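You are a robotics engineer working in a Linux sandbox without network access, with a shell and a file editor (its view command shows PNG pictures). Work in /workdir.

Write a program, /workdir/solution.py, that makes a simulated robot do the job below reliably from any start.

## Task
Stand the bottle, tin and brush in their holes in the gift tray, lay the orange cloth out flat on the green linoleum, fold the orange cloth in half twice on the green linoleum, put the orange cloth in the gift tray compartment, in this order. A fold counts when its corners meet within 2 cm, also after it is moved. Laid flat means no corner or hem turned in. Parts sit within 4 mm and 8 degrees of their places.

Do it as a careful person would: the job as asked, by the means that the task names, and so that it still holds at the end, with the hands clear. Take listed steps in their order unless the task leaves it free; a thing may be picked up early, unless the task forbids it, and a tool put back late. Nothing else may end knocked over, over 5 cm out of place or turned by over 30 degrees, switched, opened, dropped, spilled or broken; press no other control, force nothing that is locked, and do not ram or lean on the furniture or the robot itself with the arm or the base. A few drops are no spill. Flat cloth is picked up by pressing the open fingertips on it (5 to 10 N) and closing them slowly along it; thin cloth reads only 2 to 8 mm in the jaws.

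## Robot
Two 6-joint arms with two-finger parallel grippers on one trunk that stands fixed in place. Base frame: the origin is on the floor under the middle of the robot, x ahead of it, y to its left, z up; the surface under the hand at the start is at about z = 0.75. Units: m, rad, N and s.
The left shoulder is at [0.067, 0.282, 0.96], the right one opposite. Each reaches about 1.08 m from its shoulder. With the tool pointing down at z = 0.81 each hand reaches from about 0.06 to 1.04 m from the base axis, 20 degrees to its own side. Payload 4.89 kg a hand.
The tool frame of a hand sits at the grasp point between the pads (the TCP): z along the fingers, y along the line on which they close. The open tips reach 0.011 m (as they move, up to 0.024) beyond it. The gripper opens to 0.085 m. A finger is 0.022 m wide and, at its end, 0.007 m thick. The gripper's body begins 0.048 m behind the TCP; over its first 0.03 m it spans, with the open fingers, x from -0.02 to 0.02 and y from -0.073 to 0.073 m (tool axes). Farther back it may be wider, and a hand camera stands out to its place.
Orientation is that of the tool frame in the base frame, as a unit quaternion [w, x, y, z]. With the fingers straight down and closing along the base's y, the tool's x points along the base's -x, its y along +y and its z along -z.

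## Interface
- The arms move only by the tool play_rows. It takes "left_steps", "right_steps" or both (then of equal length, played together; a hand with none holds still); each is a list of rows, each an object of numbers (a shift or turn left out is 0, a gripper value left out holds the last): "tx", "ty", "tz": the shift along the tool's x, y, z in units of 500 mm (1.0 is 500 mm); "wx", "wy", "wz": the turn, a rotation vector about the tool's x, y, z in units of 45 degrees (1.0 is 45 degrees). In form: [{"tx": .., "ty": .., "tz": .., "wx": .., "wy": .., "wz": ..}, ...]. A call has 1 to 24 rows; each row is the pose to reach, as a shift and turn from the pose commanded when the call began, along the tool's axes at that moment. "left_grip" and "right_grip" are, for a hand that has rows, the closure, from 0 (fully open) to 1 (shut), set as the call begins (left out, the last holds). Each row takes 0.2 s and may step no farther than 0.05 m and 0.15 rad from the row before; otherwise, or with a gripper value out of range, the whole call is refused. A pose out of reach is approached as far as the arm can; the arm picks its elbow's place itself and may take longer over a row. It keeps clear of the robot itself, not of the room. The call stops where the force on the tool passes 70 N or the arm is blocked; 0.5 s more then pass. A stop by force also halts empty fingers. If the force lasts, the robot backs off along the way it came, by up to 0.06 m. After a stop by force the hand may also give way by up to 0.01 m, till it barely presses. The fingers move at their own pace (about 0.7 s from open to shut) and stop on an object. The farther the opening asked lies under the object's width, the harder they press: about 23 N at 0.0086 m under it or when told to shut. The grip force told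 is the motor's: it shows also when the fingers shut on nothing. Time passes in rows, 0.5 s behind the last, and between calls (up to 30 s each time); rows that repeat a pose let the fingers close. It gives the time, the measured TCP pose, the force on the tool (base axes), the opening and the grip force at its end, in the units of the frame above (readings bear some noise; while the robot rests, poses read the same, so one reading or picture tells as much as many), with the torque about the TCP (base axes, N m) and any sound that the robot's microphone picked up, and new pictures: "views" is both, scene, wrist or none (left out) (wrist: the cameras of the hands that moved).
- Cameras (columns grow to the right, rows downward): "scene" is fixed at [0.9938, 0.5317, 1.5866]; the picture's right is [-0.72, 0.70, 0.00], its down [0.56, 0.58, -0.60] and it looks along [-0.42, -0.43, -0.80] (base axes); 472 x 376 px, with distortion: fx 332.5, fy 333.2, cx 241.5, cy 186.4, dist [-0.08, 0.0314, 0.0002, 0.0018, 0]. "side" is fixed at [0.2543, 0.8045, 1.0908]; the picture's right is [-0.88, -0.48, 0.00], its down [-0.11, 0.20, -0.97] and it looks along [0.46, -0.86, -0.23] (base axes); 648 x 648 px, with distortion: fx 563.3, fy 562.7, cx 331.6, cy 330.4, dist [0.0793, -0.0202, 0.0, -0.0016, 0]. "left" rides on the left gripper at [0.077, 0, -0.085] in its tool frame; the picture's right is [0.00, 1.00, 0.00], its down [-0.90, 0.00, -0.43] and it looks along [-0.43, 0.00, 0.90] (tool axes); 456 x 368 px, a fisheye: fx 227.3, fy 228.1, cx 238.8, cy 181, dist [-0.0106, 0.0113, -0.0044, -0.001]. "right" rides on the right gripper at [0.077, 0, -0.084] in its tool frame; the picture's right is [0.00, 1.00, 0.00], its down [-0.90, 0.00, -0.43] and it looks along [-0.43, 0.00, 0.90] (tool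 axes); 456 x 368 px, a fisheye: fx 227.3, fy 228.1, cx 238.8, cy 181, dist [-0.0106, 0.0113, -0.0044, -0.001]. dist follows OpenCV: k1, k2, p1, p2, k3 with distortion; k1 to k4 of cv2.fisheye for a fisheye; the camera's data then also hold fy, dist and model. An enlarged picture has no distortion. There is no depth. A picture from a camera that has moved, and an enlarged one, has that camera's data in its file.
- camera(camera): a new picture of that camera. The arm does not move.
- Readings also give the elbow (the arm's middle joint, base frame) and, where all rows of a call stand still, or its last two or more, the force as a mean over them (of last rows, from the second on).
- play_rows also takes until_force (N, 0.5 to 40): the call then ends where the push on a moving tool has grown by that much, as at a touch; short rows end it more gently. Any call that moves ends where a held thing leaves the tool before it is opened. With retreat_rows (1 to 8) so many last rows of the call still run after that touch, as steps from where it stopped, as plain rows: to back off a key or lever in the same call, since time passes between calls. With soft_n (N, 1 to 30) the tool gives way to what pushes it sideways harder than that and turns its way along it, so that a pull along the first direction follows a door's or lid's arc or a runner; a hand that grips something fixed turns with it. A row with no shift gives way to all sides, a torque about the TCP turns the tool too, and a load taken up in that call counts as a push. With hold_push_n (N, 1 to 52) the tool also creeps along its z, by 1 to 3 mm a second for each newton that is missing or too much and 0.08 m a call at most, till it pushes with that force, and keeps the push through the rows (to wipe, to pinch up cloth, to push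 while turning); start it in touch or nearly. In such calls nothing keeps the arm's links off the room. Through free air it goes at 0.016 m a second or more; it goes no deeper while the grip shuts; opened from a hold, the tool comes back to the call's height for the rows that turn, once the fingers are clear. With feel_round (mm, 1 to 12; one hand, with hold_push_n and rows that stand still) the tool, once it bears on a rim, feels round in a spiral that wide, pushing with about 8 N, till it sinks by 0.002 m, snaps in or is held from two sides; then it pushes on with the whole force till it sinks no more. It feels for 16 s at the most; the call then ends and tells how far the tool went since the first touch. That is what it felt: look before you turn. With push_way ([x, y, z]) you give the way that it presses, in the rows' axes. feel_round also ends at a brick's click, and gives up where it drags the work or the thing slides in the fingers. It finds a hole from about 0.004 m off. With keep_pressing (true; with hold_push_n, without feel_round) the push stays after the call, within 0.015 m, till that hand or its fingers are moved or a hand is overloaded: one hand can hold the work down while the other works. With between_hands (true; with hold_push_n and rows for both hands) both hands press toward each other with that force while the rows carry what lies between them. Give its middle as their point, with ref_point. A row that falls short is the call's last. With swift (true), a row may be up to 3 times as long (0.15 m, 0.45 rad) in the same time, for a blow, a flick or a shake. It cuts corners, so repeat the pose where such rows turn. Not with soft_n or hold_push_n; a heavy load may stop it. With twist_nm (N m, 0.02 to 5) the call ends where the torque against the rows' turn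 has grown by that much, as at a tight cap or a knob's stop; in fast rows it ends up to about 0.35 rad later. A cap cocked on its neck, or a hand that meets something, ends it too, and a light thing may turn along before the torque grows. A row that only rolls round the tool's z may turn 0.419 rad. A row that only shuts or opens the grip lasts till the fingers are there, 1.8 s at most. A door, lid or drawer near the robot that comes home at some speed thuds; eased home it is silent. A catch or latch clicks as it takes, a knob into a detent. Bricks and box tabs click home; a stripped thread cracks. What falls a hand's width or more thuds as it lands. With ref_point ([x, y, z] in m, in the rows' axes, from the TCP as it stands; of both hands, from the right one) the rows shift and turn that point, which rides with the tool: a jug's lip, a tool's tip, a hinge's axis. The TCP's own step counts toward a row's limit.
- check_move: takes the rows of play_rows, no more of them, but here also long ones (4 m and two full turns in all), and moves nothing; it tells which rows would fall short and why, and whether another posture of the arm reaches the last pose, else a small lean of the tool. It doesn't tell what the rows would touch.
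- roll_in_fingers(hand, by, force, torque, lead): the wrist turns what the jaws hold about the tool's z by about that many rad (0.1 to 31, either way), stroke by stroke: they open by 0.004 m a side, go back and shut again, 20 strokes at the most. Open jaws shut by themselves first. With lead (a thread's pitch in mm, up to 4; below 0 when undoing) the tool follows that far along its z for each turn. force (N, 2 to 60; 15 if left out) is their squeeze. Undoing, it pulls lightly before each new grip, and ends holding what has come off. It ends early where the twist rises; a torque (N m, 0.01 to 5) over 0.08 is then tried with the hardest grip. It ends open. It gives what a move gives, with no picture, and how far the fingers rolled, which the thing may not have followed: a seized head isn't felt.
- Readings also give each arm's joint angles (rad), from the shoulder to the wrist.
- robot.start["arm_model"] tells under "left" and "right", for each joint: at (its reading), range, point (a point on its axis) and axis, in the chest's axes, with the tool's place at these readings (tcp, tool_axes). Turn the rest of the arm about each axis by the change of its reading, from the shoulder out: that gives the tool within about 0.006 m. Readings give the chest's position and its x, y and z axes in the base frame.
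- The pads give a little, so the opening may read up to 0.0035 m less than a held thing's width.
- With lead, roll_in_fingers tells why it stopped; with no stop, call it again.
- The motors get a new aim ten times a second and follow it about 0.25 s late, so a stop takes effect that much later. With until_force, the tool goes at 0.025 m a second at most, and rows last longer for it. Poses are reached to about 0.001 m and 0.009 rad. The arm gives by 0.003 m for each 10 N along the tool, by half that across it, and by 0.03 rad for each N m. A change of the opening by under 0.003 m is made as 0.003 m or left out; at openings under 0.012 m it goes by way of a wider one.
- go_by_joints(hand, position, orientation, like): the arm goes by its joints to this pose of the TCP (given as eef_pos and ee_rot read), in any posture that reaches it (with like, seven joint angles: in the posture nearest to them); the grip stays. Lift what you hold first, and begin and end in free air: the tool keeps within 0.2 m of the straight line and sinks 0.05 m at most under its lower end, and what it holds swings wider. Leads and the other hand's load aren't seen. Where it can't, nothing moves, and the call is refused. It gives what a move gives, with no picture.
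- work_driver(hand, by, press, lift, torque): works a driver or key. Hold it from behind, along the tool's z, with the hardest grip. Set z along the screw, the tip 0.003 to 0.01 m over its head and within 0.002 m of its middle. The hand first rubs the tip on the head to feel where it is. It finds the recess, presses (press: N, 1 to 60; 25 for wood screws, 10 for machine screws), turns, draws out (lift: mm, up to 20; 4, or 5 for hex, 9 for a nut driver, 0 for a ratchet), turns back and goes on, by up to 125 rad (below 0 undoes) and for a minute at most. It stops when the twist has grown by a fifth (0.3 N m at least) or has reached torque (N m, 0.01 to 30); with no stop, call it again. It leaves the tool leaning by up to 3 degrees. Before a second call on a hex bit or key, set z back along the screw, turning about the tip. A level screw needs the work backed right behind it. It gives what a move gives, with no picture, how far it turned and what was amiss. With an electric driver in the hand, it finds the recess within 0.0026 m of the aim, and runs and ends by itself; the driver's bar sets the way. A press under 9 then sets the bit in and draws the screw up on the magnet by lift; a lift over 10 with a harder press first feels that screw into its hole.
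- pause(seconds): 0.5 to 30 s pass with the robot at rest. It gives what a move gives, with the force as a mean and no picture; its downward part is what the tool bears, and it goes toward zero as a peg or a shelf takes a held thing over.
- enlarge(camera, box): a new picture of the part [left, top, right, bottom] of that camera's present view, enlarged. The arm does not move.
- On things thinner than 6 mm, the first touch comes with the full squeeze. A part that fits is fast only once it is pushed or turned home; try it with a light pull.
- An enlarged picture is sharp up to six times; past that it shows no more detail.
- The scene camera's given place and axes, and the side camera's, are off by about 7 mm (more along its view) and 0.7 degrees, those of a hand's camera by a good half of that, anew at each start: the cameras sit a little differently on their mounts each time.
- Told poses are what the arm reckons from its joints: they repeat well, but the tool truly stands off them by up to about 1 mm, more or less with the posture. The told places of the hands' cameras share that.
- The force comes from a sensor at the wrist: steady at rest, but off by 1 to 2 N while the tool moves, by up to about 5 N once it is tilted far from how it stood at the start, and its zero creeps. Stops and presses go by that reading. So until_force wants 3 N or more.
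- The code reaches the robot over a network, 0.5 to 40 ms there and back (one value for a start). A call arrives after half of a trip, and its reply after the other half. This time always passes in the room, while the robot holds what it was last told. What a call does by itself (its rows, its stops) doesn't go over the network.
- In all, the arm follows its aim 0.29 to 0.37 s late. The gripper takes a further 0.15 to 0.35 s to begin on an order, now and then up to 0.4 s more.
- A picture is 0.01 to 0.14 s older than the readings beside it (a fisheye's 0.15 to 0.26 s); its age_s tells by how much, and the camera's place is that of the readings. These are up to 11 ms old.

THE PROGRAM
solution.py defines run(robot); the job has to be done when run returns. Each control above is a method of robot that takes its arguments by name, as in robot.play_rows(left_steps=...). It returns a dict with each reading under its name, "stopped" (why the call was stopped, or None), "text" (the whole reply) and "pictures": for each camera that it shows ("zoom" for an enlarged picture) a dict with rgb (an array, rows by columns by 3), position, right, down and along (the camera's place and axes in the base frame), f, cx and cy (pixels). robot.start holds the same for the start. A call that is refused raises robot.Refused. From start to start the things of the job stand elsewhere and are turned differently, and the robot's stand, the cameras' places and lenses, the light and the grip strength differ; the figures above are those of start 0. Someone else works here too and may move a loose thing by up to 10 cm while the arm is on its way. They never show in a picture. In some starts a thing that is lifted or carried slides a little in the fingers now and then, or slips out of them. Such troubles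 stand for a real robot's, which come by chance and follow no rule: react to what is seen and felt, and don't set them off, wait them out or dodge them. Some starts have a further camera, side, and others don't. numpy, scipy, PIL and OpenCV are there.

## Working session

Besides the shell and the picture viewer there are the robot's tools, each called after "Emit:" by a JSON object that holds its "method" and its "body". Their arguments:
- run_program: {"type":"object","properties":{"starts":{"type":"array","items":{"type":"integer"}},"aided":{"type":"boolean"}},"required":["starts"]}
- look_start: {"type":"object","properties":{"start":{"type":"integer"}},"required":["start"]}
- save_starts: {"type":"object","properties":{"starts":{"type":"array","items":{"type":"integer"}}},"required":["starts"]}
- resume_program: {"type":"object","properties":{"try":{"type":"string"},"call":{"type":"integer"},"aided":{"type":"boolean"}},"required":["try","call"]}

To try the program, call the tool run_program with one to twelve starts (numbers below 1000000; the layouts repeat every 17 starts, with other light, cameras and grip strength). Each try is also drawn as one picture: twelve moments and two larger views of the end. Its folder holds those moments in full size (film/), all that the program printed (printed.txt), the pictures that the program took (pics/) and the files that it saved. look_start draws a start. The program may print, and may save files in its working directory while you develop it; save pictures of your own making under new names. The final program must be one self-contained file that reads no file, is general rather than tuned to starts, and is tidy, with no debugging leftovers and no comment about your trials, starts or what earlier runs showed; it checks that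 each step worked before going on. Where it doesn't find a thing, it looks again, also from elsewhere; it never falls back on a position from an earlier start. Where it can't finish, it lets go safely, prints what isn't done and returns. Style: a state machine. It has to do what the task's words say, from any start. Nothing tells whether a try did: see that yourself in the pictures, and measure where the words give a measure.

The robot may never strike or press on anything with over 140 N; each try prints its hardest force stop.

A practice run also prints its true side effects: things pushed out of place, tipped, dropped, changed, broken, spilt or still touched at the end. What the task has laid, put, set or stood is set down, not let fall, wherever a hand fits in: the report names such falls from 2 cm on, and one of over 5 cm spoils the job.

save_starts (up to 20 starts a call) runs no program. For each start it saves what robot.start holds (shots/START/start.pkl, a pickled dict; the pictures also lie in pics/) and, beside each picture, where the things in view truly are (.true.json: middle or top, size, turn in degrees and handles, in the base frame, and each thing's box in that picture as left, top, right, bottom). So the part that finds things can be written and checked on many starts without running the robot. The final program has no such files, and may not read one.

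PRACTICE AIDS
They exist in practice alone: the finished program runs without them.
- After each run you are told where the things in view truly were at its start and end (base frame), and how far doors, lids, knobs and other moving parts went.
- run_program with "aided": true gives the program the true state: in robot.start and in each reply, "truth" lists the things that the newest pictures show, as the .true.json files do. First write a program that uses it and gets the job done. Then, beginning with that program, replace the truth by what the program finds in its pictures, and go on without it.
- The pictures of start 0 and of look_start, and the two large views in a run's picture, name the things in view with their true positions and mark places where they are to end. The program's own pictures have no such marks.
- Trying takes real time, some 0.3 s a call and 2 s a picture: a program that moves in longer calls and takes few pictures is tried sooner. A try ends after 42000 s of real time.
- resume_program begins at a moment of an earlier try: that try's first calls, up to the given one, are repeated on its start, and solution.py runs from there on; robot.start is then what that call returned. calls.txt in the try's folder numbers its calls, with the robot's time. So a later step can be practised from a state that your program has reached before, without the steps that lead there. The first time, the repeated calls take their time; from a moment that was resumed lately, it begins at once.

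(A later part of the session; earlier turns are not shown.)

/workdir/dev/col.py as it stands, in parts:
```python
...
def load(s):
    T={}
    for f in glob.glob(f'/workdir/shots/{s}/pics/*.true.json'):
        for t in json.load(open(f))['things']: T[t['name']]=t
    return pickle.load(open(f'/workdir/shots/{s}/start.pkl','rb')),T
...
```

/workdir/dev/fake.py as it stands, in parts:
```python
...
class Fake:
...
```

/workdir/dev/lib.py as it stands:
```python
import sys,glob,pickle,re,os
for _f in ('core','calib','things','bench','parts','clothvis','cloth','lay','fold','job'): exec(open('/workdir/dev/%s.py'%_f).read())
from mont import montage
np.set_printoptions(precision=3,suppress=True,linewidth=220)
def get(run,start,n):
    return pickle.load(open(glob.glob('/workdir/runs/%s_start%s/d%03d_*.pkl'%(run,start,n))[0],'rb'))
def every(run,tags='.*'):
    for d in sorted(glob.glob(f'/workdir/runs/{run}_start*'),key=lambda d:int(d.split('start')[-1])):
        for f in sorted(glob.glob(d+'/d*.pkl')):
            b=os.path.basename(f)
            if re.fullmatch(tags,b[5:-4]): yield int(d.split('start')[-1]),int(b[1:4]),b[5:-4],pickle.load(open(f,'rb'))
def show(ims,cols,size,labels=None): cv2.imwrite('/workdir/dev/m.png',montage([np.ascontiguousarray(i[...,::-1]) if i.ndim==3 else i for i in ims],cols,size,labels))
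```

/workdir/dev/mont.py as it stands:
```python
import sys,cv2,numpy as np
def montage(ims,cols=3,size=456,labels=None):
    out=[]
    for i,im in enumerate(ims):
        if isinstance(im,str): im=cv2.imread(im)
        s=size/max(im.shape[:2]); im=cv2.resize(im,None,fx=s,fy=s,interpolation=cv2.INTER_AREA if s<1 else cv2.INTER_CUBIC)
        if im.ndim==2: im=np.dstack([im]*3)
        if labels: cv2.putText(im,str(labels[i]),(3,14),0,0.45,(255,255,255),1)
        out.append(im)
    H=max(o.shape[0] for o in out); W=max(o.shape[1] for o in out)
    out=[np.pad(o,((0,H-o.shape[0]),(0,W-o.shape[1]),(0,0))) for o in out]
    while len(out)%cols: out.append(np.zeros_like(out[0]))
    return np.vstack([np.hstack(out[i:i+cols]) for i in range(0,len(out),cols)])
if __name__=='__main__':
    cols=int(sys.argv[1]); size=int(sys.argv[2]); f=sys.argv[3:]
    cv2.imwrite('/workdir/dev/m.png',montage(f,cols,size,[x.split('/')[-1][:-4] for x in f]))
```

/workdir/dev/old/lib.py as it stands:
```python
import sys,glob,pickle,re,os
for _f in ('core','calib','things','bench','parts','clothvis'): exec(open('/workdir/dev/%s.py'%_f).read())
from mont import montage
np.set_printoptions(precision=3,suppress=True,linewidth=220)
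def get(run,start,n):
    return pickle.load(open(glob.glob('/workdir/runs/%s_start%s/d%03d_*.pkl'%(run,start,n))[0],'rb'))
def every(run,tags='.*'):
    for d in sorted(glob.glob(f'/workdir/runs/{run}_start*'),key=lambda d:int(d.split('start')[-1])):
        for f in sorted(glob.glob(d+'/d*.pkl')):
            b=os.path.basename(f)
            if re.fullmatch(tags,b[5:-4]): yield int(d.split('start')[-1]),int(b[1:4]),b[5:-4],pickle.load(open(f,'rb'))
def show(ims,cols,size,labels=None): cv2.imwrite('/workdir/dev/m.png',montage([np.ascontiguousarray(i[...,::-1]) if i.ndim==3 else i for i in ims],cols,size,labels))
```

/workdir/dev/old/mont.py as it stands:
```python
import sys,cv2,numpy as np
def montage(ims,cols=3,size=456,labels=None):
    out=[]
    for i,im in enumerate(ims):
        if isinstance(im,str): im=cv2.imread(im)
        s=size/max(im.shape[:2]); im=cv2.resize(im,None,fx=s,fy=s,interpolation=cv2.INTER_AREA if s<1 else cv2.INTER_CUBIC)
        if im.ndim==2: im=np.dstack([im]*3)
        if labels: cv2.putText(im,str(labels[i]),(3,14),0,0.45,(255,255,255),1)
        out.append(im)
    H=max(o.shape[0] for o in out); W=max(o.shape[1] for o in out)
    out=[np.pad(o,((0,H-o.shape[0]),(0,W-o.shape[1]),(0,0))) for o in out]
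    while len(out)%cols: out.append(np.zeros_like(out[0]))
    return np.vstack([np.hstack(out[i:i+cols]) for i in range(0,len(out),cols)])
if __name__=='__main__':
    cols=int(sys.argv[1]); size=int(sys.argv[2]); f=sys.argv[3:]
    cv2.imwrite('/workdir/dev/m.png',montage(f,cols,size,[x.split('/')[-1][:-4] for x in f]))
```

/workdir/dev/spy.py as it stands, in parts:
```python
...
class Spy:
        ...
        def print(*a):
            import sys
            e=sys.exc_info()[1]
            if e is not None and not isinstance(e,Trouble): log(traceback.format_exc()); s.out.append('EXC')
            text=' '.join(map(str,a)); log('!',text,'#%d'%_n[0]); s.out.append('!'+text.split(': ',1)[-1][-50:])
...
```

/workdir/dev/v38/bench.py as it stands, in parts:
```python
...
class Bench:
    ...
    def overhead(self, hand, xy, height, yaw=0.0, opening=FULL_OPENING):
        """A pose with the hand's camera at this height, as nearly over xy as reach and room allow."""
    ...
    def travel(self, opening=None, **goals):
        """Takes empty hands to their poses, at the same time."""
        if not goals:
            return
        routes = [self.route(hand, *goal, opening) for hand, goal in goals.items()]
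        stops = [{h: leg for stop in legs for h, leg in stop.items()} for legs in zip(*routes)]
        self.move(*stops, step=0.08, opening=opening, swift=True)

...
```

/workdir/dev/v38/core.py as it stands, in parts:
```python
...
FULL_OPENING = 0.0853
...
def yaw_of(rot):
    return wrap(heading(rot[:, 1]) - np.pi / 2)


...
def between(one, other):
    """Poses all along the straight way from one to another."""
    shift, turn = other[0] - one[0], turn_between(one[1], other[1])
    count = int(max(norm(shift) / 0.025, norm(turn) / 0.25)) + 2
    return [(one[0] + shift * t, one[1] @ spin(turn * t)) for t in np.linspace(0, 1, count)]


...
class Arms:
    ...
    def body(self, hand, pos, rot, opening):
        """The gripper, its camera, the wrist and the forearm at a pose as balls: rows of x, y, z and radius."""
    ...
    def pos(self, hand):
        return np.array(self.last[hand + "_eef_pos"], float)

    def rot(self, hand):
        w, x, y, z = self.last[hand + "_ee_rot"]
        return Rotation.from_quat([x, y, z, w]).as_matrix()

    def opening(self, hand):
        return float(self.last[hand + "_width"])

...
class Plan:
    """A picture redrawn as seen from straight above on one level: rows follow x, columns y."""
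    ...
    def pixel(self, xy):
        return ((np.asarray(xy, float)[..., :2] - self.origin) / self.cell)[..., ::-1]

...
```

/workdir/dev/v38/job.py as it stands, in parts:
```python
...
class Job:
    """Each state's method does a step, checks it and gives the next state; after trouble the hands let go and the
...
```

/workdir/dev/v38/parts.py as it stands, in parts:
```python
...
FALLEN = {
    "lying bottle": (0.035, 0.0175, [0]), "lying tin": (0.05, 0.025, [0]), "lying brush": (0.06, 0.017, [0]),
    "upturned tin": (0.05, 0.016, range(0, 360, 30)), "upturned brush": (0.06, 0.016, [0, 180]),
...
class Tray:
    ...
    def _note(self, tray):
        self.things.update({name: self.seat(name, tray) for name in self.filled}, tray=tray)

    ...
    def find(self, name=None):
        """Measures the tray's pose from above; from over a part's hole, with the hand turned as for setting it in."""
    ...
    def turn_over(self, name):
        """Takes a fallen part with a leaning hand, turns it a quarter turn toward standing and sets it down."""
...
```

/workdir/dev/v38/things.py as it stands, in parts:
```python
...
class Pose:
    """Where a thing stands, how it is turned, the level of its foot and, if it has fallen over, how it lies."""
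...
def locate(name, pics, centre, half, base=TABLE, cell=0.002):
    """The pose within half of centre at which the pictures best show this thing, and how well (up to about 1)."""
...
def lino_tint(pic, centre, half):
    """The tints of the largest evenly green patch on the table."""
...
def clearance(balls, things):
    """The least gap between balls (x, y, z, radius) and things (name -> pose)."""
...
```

View /workdir/runs/038_start130/film.png

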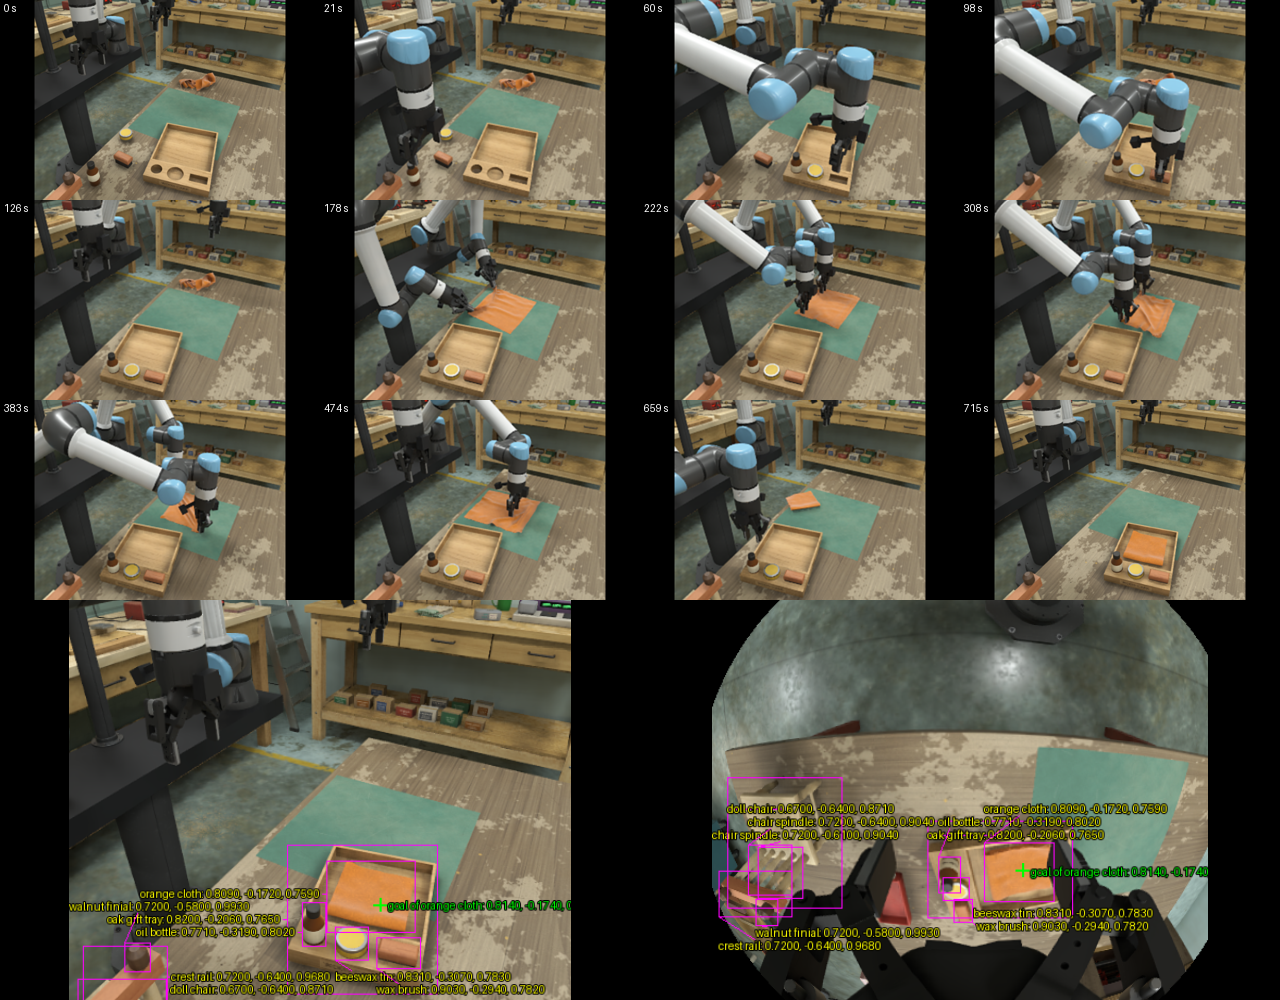

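```bash
cd /workdir/dev; export PYTHONPATH=$PYTHONPATH:/workdir/dev:/workdir; md5sum ../solution.py; cat t56.py; ls ../runs/038_start130/pics | grep png | tail -22 | tr '\n' ' '; echo; tail -60 ../runs/038_start130/calls.txt | tr '\n' ';'; echo; ls ../runs/038_start124/pics | grep png | head -60 | tr '\n' ' '
```

```text
046b7099aa328137f2155c0f294998c4  ../solution.py
import sys
from lib import *
# t56.py RUN START first last : montage of the pictures of a try
run,st,a,b=sys.argv[1:5]; fs=[f for f in sorted(glob.glob(f'/workdir/runs/{run}_start{st}/pics/*.png')) if int(a)<=int(os.path.basename(f).split('_')[0])<=int(b)]
show([cv2.imread(f)[...,::-1] for f in fs],5,320,[os.path.basename(f)[:-4] for f in fs])
381_zoom.png 389_left.png 390_right.png 396_zoom.png 404_zoom.png 413_zoom.png 421_zoom.png 428_left.png 429_right.png 436_zoom.png 444_zoom.png 451_right.png 454_right.png 462_right.png 476_right.png 478_zoom.png 480_right.png 482_zoom.png 484_right.png 486_zoom.png 488_right.png 490_zoom.png 
384 615.0 s camera;385 616.9 s play_rows;386 618.1 s play_rows;387 619.3 s play_rows;388 620.2 s play_rows;389 623.7 s play_rows;390 624.0 s enlarge;391 626.8 s play_rows;392 628.2 s play_rows;393 629.4 s play_rows;394 634.8 s play_rows;395 635.6 s play_rows;396 636.6 s play_rows;397 638.4 s play_rows;398 638.7 s enlarge;399 640.0 s play_rows;400 641.4 s play_rows;401 642.5 s play_rows;402 644.3 s play_rows;403 645.3 s play_rows;404 647.2 s play_rows;405 647.5 s camera;406 658.8 s play_rows;407 659.1 s camera;408 659.9 s play_rows;409 661.4 s play_rows;410 662.7 s play_rows;411 666.1 s play_rows;412 668.4 s play_rows;413 669.4 s play_rows;414 670.9 s play_rows;415 671.2 s camera;416 675.6 s play_rows;417 678.7 s play_rows;418 679.8 s play_rows;419 681.0 s play_rows;420 682.2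 s play_rows;421 687.6 s play_rows;422 688.6 s play_rows;423 691.6 s play_rows;424 692.8 s play_rows;425 694.2 s play_rows;426 695.2 s play_rows;427 697.4 s play_rows;428 697.7 s camera;429 700.5 s play_rows;430 700.8 s enlarge;431 702.7 s play_rows;432 703.0 s camera;433 705.0 s play_rows;434 705.3 s enlarge;435 706.5 s play_rows;436 706.8 s camera;437 708.0 s play_rows;438 708.3 s enlarge;439 709.9 s play_rows;440 710.2 s camera;441 711.3 s play_rows;442 711.6 s enlarge;443 714.6 s play_rows;
000_left.png 000_right.png 000_scene.png 000_side.png 001_scene.png 002_left.png 003_right.png 005_left.png 006_zoom.png 007_right.png 008_zoom.png 011_left.png 012_zoom.png 013_right.png 014_zoom.png 016_left.png 017_zoom.png 018_right.png 019_zoom.png 022_zoom.png 024_right.png 027_zoom.png 029_right.png 034_right.png 040_right.png 042_zoom.png 045_right.png 047_zoom.png 050_right.png 058_right.png 061_zoom.png 062_right.png 064_right.png 067_zoom.png 069_right.png 075_right.png 081_right.png 083_zoom.png 086_right.png 088_zoom.png 090_right.png 099_right.png 101_zoom.png 102_right.png 105_zoom.png 107_zoom.png 109_right.png 120_right.png 123_zoom.png 125_zoom.png 127_right.png 138_right.png 141_zoom.png 143_right.png 148_right.png 155_right.png 157_zoom.png 159_right.png 161_right.png 170_right.png 
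```

View /workdir/runs/038_start124/film.png

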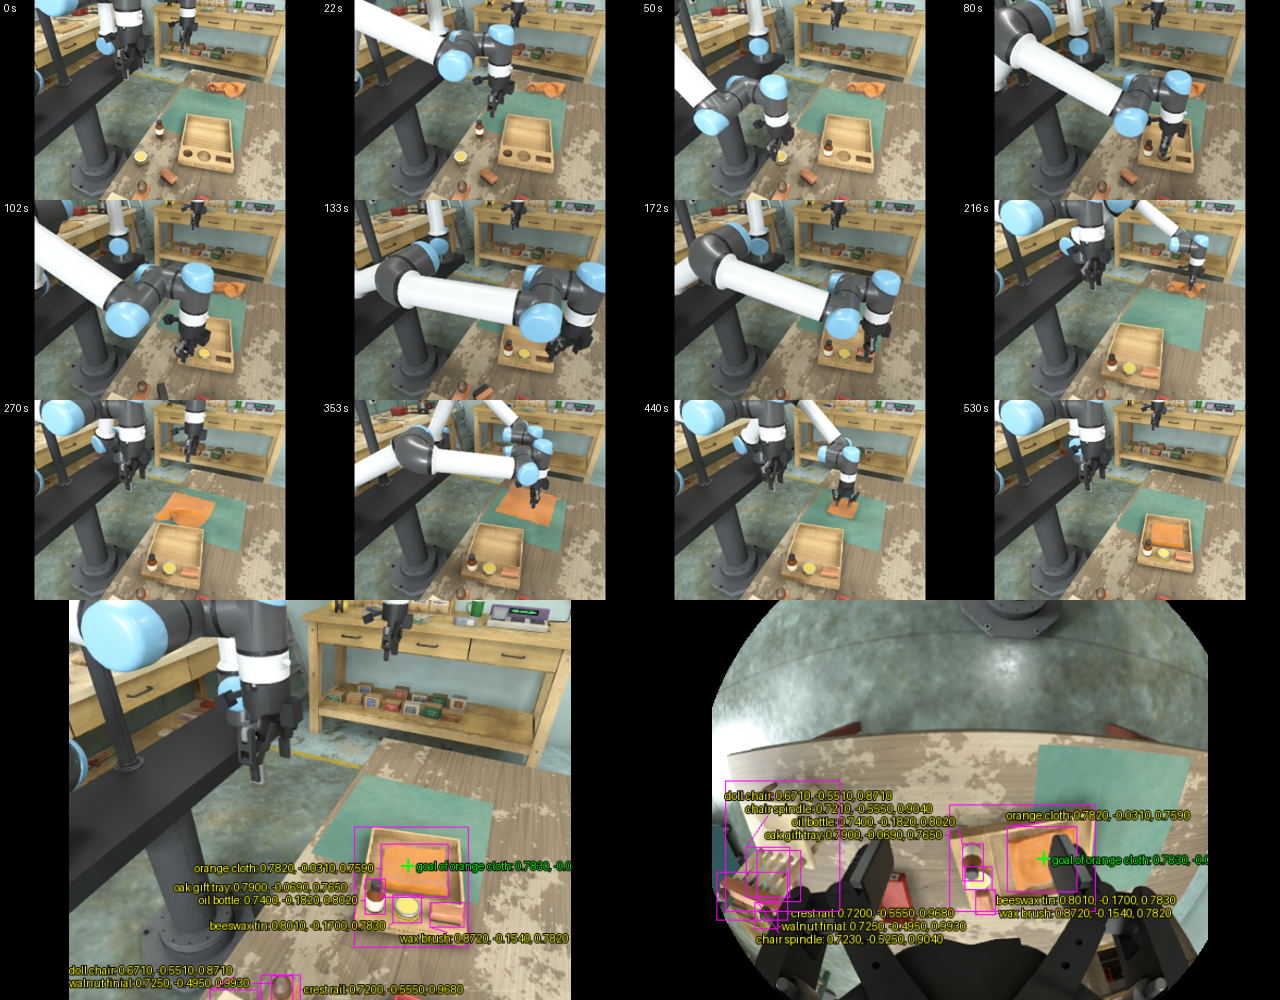

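```bash
cd /workdir/dev; export PYTHONPATH=$PYTHONPATH:/workdir/dev:/workdir; timeout 100 python3 t56.py 038 124 86 148 && echo ok; sed -n 78,135p ../runs/038_start124/calls.txt | tr '\n' ';'; cat ../runs/038_start124/pics/090_right.json | head -c 900; cat lib.py | head -40
```

```text
ok
78 97.8 s play_rows;79 99.5 s play_rows;80 100.8 s play_rows;81 101.9 s play_rows;82 103.5 s play_rows;83 103.8 s camera;84 105.4 s play_rows;85 105.7 s enlarge;86 106.5 s camera;87 109.0 s play_rows;88 109.3 s enlarge;89 112.2 s play_rows;90 112.5 s enlarge;91 114.7 s play_rows;92 115.0 s camera;93 118.0 s play_rows;94 119.5 s play_rows;95 120.8 s play_rows;96 126.4 s play_rows;97 128.5 s play_rows;98 129.8 s play_rows;99 130.9 s play_rows;100 132.8 s play_rows;101 133.1 s camera;102 134.7 s play_rows;103 135.0 s enlarge;104 137.1 s play_rows;105 137.4 s enlarge;106 140.0 s play_rows;107 140.3 s camera;108 142.9 s play_rows;109 144.4 s play_rows;110 145.5 s play_rows;111 150.5 s play_rows;112 152.5 s play_rows;113 153.8 s play_rows;114 154.8 s play_rows;115 157.6 s play_rows;116 157.9 s camera;117 159.7 s play_rows;118 160.0 s enlarge;119 162.6 s play_rows;120 162.9 s camera;121 165.0 s play_rows;122 166.3 s play_rows;123 171.6 s play_rows;124 171.9 s camera;125 173.7 s play_rows;126 177.3 s play_rows;127 178.6 s play_rows;128 179.5 s play_rows;129 181.7 s play_rows;130 182.0 s camera;131 183.0 s play_rows;132 183.3 s enlarge;133 184.6 s play_rows;134 184.9 s camera;135 189.1 s play_rows;{"position": [0.6403, -0.2761, 0.9143], "right": [0.3384, 0.941, -0.0018], "down": [0.8501, -0.3048, 0.4295], "along": [0.4035, -0.1469, -0.9031], "f": 227.3, "cx": 238.8, "cy": 181.0, "fy": 228.1, "dist": [-0.0106, 0.0113, -0.0044, -0.001], "model": "fisheye", "age_s": 0.174}import sys,glob,pickle,re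,os
for _f in ('core','calib','things','bench','parts','clothvis','cloth','lay','fold','job'): exec(open('/workdir/dev/%s.py'%_f).read())
from mont import montage
np.set_printoptions(precision=3,suppress=True,linewidth=220)
def get(run,start,n):
    return pickle.load(open(glob.glob('/workdir/runs/%s_start%s/d%03d_*.pkl'%(run,start,n))[0],'rb'))
def every(run,tags='.*'):
    for d in sorted(glob.glob(f'/workdir/runs/{run}_start*'),key=lambda d:int(d.split('start')[-1])):
        for f in sorted(glob.glob(d+'/d*.pkl')):
            b=os.path.basename(f)
            if re.fullmatch(tags,b[5:-4]): yield int(d.split('start')[-1]),int(b[1:4]),b[5:-4],pickle.load(open(f,'rb'))
def show(ims,cols,size,labels=None): cv2.imwrite('/workdir/dev/m.png',montage([np.ascontiguousarray(i[...,::-1]) if i.ndim==3 else i for i in ims],cols,size,labels))
```

View /workdir/dev/m.png

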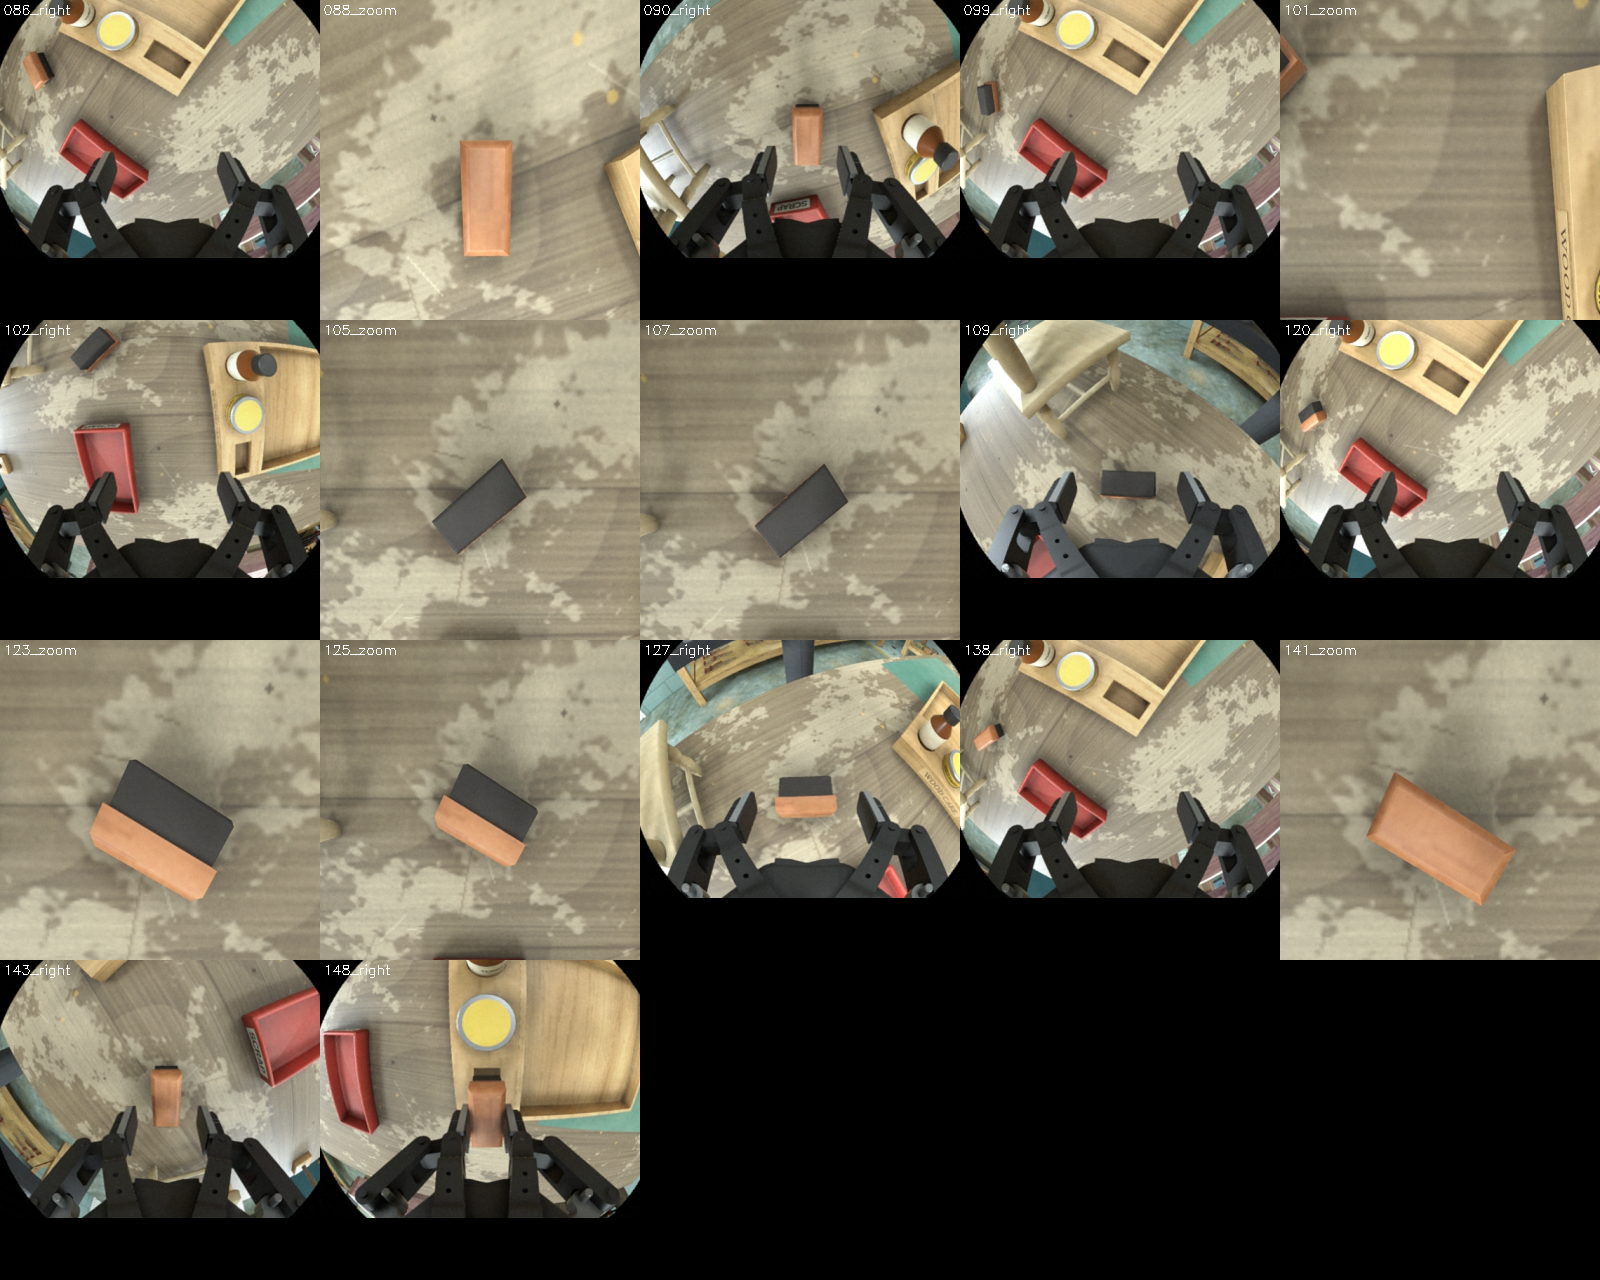

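```bash
cd /workdir/dev; export PYTHONPATH=$PYTHONPATH:/workdir/dev:/workdir; cat > t58.py <<'E'
from lib import *
import json
D='/workdir/runs/038_start124/pics/'
ims=[];lab=[]
for f in sorted(glob.glob(D+'*_right.png'))[2:30]:
    j=json.load(open(f[:-4]+'.json')); pic={k:(np.array(v) if isinstance(v,list) else v) for k,v in j.items()}; pic['rgb']=cv2.imread(f)[...,::-1]
    P=Plan(pic,(0.68,-0.5),0.11,0.752); im=P.rgb.copy()
    for xy in((0.72,-0.475),(0.62,-0.475)): cv2.drawMarker(im,tuple(int(v) for v in P.pixel(xy)),(255,0,0),cv2.MARKER_CROSS,8)
    ims.append(im); lab.append(os.path.basename(f)[:3])
show(ims,7,220,lab)
E
timeout 200 python3 t58.py && echo ok
```

```text
ok
```

View /workdir/dev/m.png

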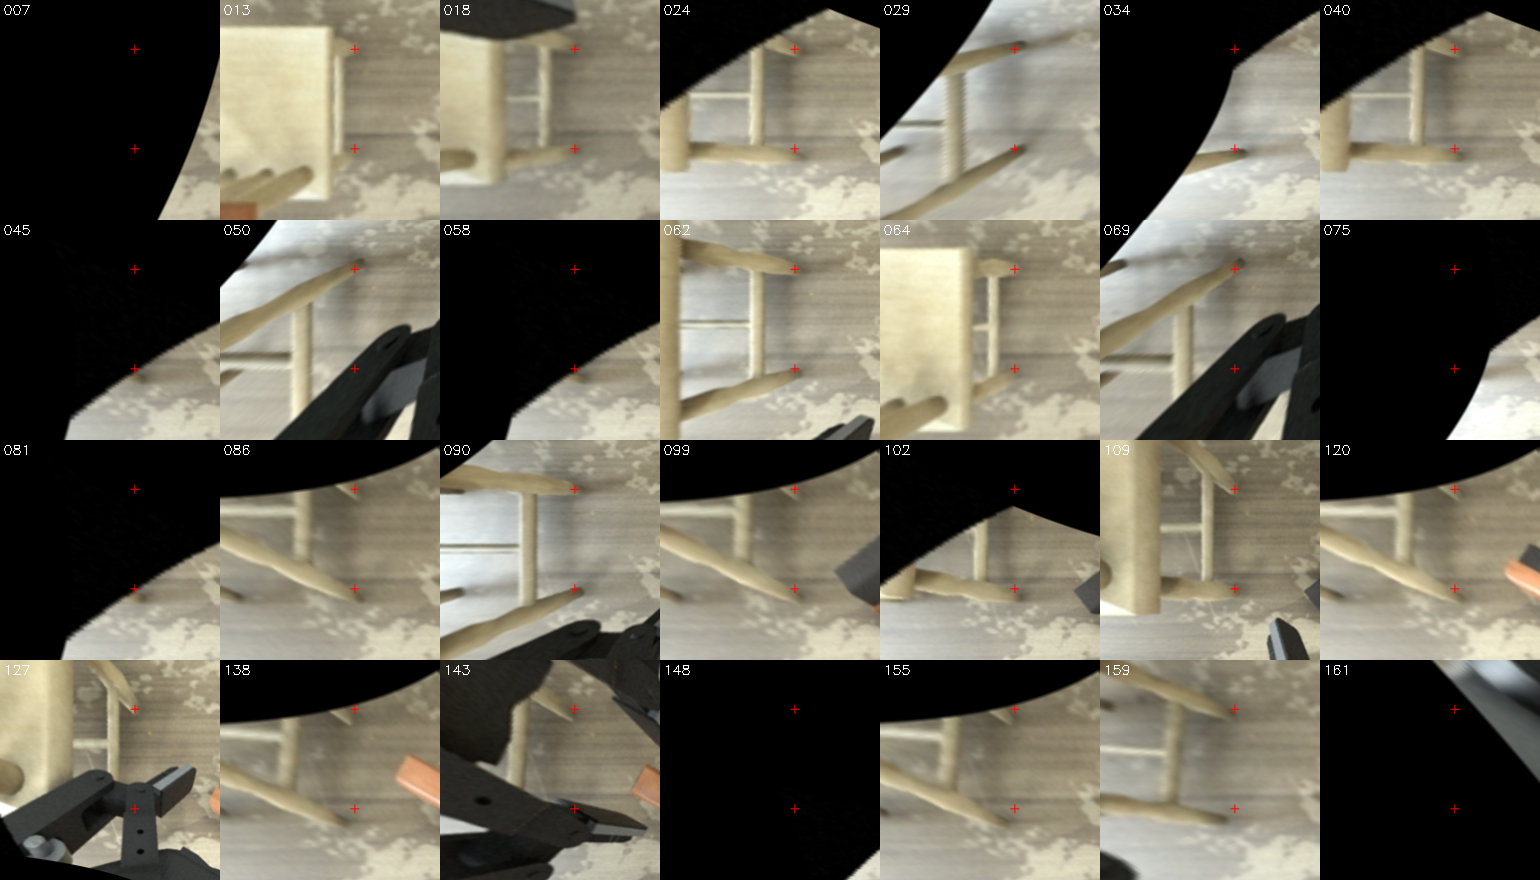

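```bash
cd /workdir/dev; export PYTHONPATH=$PYTHONPATH:/workdir/dev:/workdir; cat fake.py | head -70; python3 - <<'E'
import json,glob
f=glob.glob('/workdir/shots/5/*true.json')+glob.glob('/workdir/shots/5/pics/*true.json')
seen=set()
for g in f:
    j=json.load(open(g))
    for t in (j if isinstance(j,list) else j.get('things',[])):
        if any(k in t['name'] for k in('chair','finial','rail')) and (t['name'],str(t.get('centre'))) not in seen:
            seen.add((t['name'],str(t.get('centre')))); print({k:v for k,v in t.items() if k!='box'})
E
```

```text
"""a kinematic stand-in for the robot: catches slips of the pen before a real run. Pictures are the start's."""
import numpy as np
from scipy.spatial.transform import Rotation as Rot
class Fake:
    class Refused(Exception): pass
    def __init__(s,k):
        from col import load
        s.start,s.T=load(k); s.start['truth']=list(s.T.values()); s.s={a:b for a,b in s.start.items() if a not in('pictures','arm_model')}; s.widths=[]
    def R(s,h): w,x,y,z=s.s[h+'_ee_rot']; return Rot.from_quat([x,y,z,w]).as_matrix()
    def play_rows(s,**k):
        m=3 if k.get('swift') else 1
        for h in('left','right'):
            if h+'_steps' not in k: assert h+'_grip' not in k,'grip without rows'; continue
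            rows=k[h+'_steps']; assert 1<=len(rows)<=24; R=s.R(h); p=np.array(s.s[h+'_eef_pos']); pt=np.zeros(3); pr=Rot.identity()
            for r in rows:
                t=np.array([r.get(a,0) for a in('tx','ty','tz')])*.5; w=Rot.from_rotvec(np.array([r.get(a,0) for a in('wx','wy','wz')])*np.pi/4)
                assert np.linalg.norm(t-pt)<=.05*m and (pr.inv()*w).magnitude()<=.15*m; pt,pr=t,w
                if hasattr(s,'A') and s.A.spare_reach(h,p+R@t,R@w.as_matrix())<0: print('reach',h,p+R@t)
            s.s[h+'_eef_pos']=list(p+R@t); q=Rot.from_matrix(R@w.as_matrix()).as_quat(); s.s[h+'_ee_rot']=[q[3],*q[:3]]
            if h+'_grip' in k:
                w=0.0853*(1-k[h+'_grip']); s.s[h+'_width']=0.003 if w<0.001 else w+0.012*(len(rows)==1 and w<s.s[h+'_width']-0.02)
        s.s['time']+=len(rows)*.2+.5
        return dict(s.s,text='',stopped=None)
    def camera(s,camera): return dict(s.s,pictures={camera:dict(s.start['pictures'][camera])})
    def enlarge(s,camera,box): return dict(s.s,pictures={'zoom':dict(s.start['pictures'][camera])})
{'name': 'walnut finial', 'centre': [0.72, -0.48, 0.993], 'size': [0.021, 0.021, 0.023], 'yaw': -90.0, 'tilt': 0, 'foot_top_z': [0.981, 1.004]}
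{'name': 'crest rail', 'centre': [0.72, -0.54, 0.968], 'size': [0.156, 0.02, 0.026], 'yaw': -90.0, 'tilt': 0, 'foot_top_z': [0.955, 0.981]}
{'name': 'chair spindle', 'centre': [0.72, -0.51, 0.904], 'size': [0.014, 0.014, 0.126], 'yaw': -90.0, 'tilt': 0, 'foot_top_z': [0.841, 0.966]}
{'name': 'chair spindle', 'centre': [0.72, -0.54, 0.904], 'size': [0.014, 0.014, 0.126], 'yaw': -90.0, 'tilt': 0, 'foot_top_z': [0.841, 0.966]}
{'name': 'doll chair', 'centre': [0.67, -0.54, 0.871], 'size': [0.156, 0.14, 0.243], 'yaw': -90.0, 'tilt': 0, 'foot_top_z': [0.75, 0.993]}
{'name': 'walnut finial', 'centre': [0.72, -0.6, 0.993], 'size': [0.021, 0.021, 0.023], 'yaw': -90.0, 'tilt': 0, 'foot_top_z': [0.981, 1.004]}
{'name': 'chair spindle', 'centre': [0.72, -0.57, 0.904], 'size': [0.014, 0.014, 0.126], 'yaw': -90.0, 'tilt': 0, 'foot_top_z': [0.841, 0.966]}
```

```bash
cd /workdir/dev; export PYTHONPATH=$PYTHONPATH:/workdir/dev:/workdir; cat > t59.py <<'E'
from lib import *
import json
from fake import Fake
D='/workdir/runs/038_start124/pics/'
def pic(n):
    f=glob.glob(D+'%03d_*.png'%n)[0]; j=json.load(open(f[:-4]+'.json')); p={k:(np.array(v) if isinstance(v,list) else v) for k,v in j.items()}
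    p['rgb']=np.ascontiguousarray(cv2.imread(f)[...,::-1]); p['free']=np.ones(p['rgb'].shape[:2],bool); return p
lino=np.array([.74,.12]); W=[pic(n) for n in(7,13,18)]; tint=np.median([lino_tint(p,lino,.17) for p in W],0)
for p in W: p['lino']=tint
J=Job(Fake(5)); B=J.bench; A=B.arms; B.lino=lino; B.edge=.531
for n in('chair','scrap'):
    q,s=locate(n,W,lino+(0.05,-0.55),(.3,.3),cell=.005); print(n,q.xy,np.degrees(q.yaw),s); B.things[n]=q
J.tray.filled=['bottle','tin']; J.tray._note(Pose((.792,-.07),np.radians(11)))
z=pic(125); z['lino']=tint; q,s=locate('lying brush',[z],np.array([.69,-.4]),.05); print(q.xy,np.degrees(q.yaw),s); q.fall='lying brush'; B.things['brush']=q
true={'chair':Pose((.67,-.54),-np.pi/2)}
og=A.go
def go(*stops,**k):
    p=(A.pos('right'),A.rot('right')); worst=(1,)
    for st in stops:
        if 'right' not in st: continue
        n=(st['right'][0],p[1] if st['right'][1] is None else st['right'][1])
        for a,r in between(p,n):
            b=A.body('right',a,r,A.opening('right')); g=[clearance(x[None],true) for x in b[-20:]]; i=int(np.argmin(g))
            worst=min(worst,(round(g[i],3),i,tuple(b[-20:][i].round(3)),tuple(a.round(3)),tuple(r[:,2].round(2)),round(np.degrees(yaw_of(r))),round(clearance(b[:-20],true),3)))
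        p=n
    print(worst); return og(*stops,**k)
A.go=go
import builtins
G=globals(); G['locate']=lambda n,*a,**k:(q,1)
B.travel(FULL_OPENING,right=B.overhead('right',q.xy,.97)); A.opening=lambda h:0.06
J.tray.turn_over('brush'); print('find'); J.tray._sight=lambda:(B.things['tray'],1); J.tray.find('brush')
E
timeout 300 python3 t59.py 2>&1 | sed 's/np.float64//g'
```

```text
chair [ 0.67 -0.54] 270.0 0.5755656361579895
scrap [ 0.91 -0.36] 90.0 0.6745797395706177
[ 0.73 -0.37] 330.0 0.9266864061355591
(0.078, 5, ((0.695), (-0.459), (1.127), (0.045)), ((0.806), (-0.37), (0.885)), ((0.0), (0.0), (-1.0)), 0, 0.055)
(0.016, 13, ((0.752), (-0.569), (1.063), (0.045)), ((0.738), (-0.374), (0.812)), ((-0.62), (0.36), (-0.7)), -30, 0.01)
Traceback (most recent call last):
  File "/workdir/dev/t59.py", line 31, in <module>
    J.tray.turn_over('brush'); print('find'); J.tray._sight=lambda:(B.things['tray'],1); J.tray.find('brush')
    ~~~~~~~~~~~~~~~~^^^^^^^^^
  File "<string>", line 203, in turn_over
  File "<string>", line 180, in _seize
  File "<string>", line 124, in locate
  File "<string>", line 124, in <genexpr>
  File "<string>", line 110, in likeness
TypeError: unsupported operand type(s) for -: 'float' and 'NoneType'
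```

```bash
cd /workdir/dev; export PYTHONPATH=$PYTHONPATH:/workdir/dev:/workdir; sed -i "s/^G=globals(); G\['locate'\].*/import lib; lib.locate=lambda n,*a,**k:(q,1)/" t59.py; timeout 300 python3 t59.py 2>&1 | sed 's/np.float64//g'
```

```text
chair [ 0.67 -0.54] 270.0 0.5755656361579895
scrap [ 0.91 -0.36] 90.0 0.6745797395706177
[ 0.73 -0.37] 330.0 0.9266864061355591
(0.078, 5, ((0.695), (-0.459), (1.127), (0.045)), ((0.806), (-0.37), (0.885)), ((0.0), (0.0), (-1.0)), 0, 0.055)
(0.016, 13, ((0.752), (-0.569), (1.063), (0.045)), ((0.738), (-0.374), (0.812)), ((-0.62), (0.36), (-0.7)), -30, 0.01)
(-0.015, 13, ((0.753), (-0.569), (1.028), (0.045)), ((0.738), (-0.374), (0.776)), ((-0.62), (0.36), (-0.7)), -30, 0.01)
(-0.015, 13, ((0.753), (-0.569), (1.028), (0.045)), ((0.738), (-0.374), (0.776)), ((-0.62), (0.36), (-0.7)), -30, 0.01)
(0.027, 13, ((0.752), (-0.569), (1.075), (0.045)), ((0.738), (-0.374), (0.826)), ((-0.62), (0.36), (-0.7)), -30, 0.01)
(0.072, 2, ((0.488), (-0.44), (0.879), (0.045)), ((0.71), (-0.359), (0.77)), ((0.61), (-0.33), (-0.72)), -29, 0.049)
(0.072, 2, ((0.488), (-0.44), (0.879), (0.045)), ((0.71), (-0.359), (0.77)), ((0.61), (-0.33), (-0.72)), -29, 0.049)
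find
(0.044, 2, ((0.659), (-0.402), (1.054), (0.045)), ((0.819), (-0.285), (0.86)), ((0.32), (-0.21), (-0.93)), -37, 0.133)
```

```bash
cd /workdir/runs; grep -l "^pat " */printed.txt | while read f; do echo $f; cat $f | cut -c1-120; done; cd ../dev; export PYTHONPATH=$PYTHONPATH:/workdir/dev:/workdir; timeout 100 python3 t56.py 038 130 381 478 && echo ok; cat xstow.py | head -40
```

```text
029_start66/printed.txt
start z (7,25,18,11) all (23,14) top 25
pat 20 5 z0.759 z (6,24,17,10) all (23,14) top 25
pat 45 5 z0.759 z (6,24,17,10) all (23,14) top 25
stroke 80 12 0.763 z (6,17,15,10) all (18,14) top 32
pat 12 12 z0.759 z (6,22,15,10) all (22,16) top 28
pat 100 5 z0.758 z (6,22,15,10) all (22,16) top 28
later z (6,22,15,10) all (22,16) top 28
ok
from PIL import Image
_N={'tray':'oak gift tray','bottle':'oil bottle','tin':'beeswax tin','brush':'wax brush'}
class Lab:
    def __init__(s,robot):
        resumed(robot); s.J=J=Job(robot); s.A=J.bench.arms; s.B=B=J.bench; s.TR={}; s.robot=robot
        for cam in('scene','right','left'):
            for t in s.A.call('camera',camera=cam)['truth']: s.TR[t['name']]=t
        t=s.TR['green linoleum']; B.lino=np.array(t.get('top',t.get('centre'))[:2]); B.edge=B.lino[0]-0.209
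        for k,n in _N.items():
            t=s.TR[n]; B.things[k]=Pose(t['centre'],np.radians(t['yaw']),TABLE if k=='tray' else t['foot_top_z'][0])
        B.things['chair']=Pose(B.lino+(-0.07,-0.66),-np.pi/2)
    def see(s,tag,cam='scene'):
        for t in s.A.call('camera',camera=cam)['truth']: s.TR[t['name']]=t
        c=np.array(s.TR['orange cloth']['own_corners']); d=np.linalg.norm(c[:,None]-c,axis=2); h=np.linalg.norm((c[:,None]-c)[...,:2],axis=2)
        print(tag,'z',_mm(c[:,2]-.75),'all',_mm((d.max(),h.max())),'top',round((s.TR['orange cloth']['top_z']-.75)*1000),_mm(s.B.things['tray'].local(c.mean(0))-COMPARTMENT[0])); return c
    def shot(s,name,xy,z=.77,half=60):
        cam='side' if s.side else 'scene'
        p=s.robot.camera(camera=cam)['pictures'][cam]; uv=project(p,at(xy,z))
        Image.fromarray(s.robot.enlarge(camera=cam,box=[int(v) for v in(*(uv-half),*(uv+half))])['pictures']['zoom']['rgb']).save(name+'.png')
    side=True
def stow(L,hang,land,short):
    F,A,C=L.J.folder,L.A,L.J.cloth; C.holding=['right']
    _,inward,rot,path=F.way_in(L.B.things)
    start,level=A.tips('right'),facing(AHEAD,hang,1)
    legs=((start+UP*0.02,A.rot('right')),(start+(0.05,0,0.11),facing(AHEAD,max(hang,.35),1)),(at(start+(0.12,0,0),path[0][2]),level))
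    C.carry(*[dict(right=leg) for leg in legs],step=0.03,rest=5); L.shot('hang',A.tips('right'),A.tips('right')[2]-.06,110)
    C.carry(dict(right=(path[0],rot)),step=0.03,rest=3)
    path[-1]=at(path[-1][:2]+inward*short,TRAY_FLOOR+land)
    C.carry(*[dict(right=(p,rot)) for p in path[1:]],step=0.025); L.shot('land',A.tips('right'))
    C.release(dict(right=-0.039*inward),0.016 if land<.02 else 0.006)
    L.B.travel(FULL_OPENING,right=L.B.overhead('right',L.B.things['tray'].xy,1.0)); c=L.see('end','right'); L.shot('end',c.mean(0),half=40)
def run(robot):
    L=Lab(robot); stow(L,*VARIANT)
```

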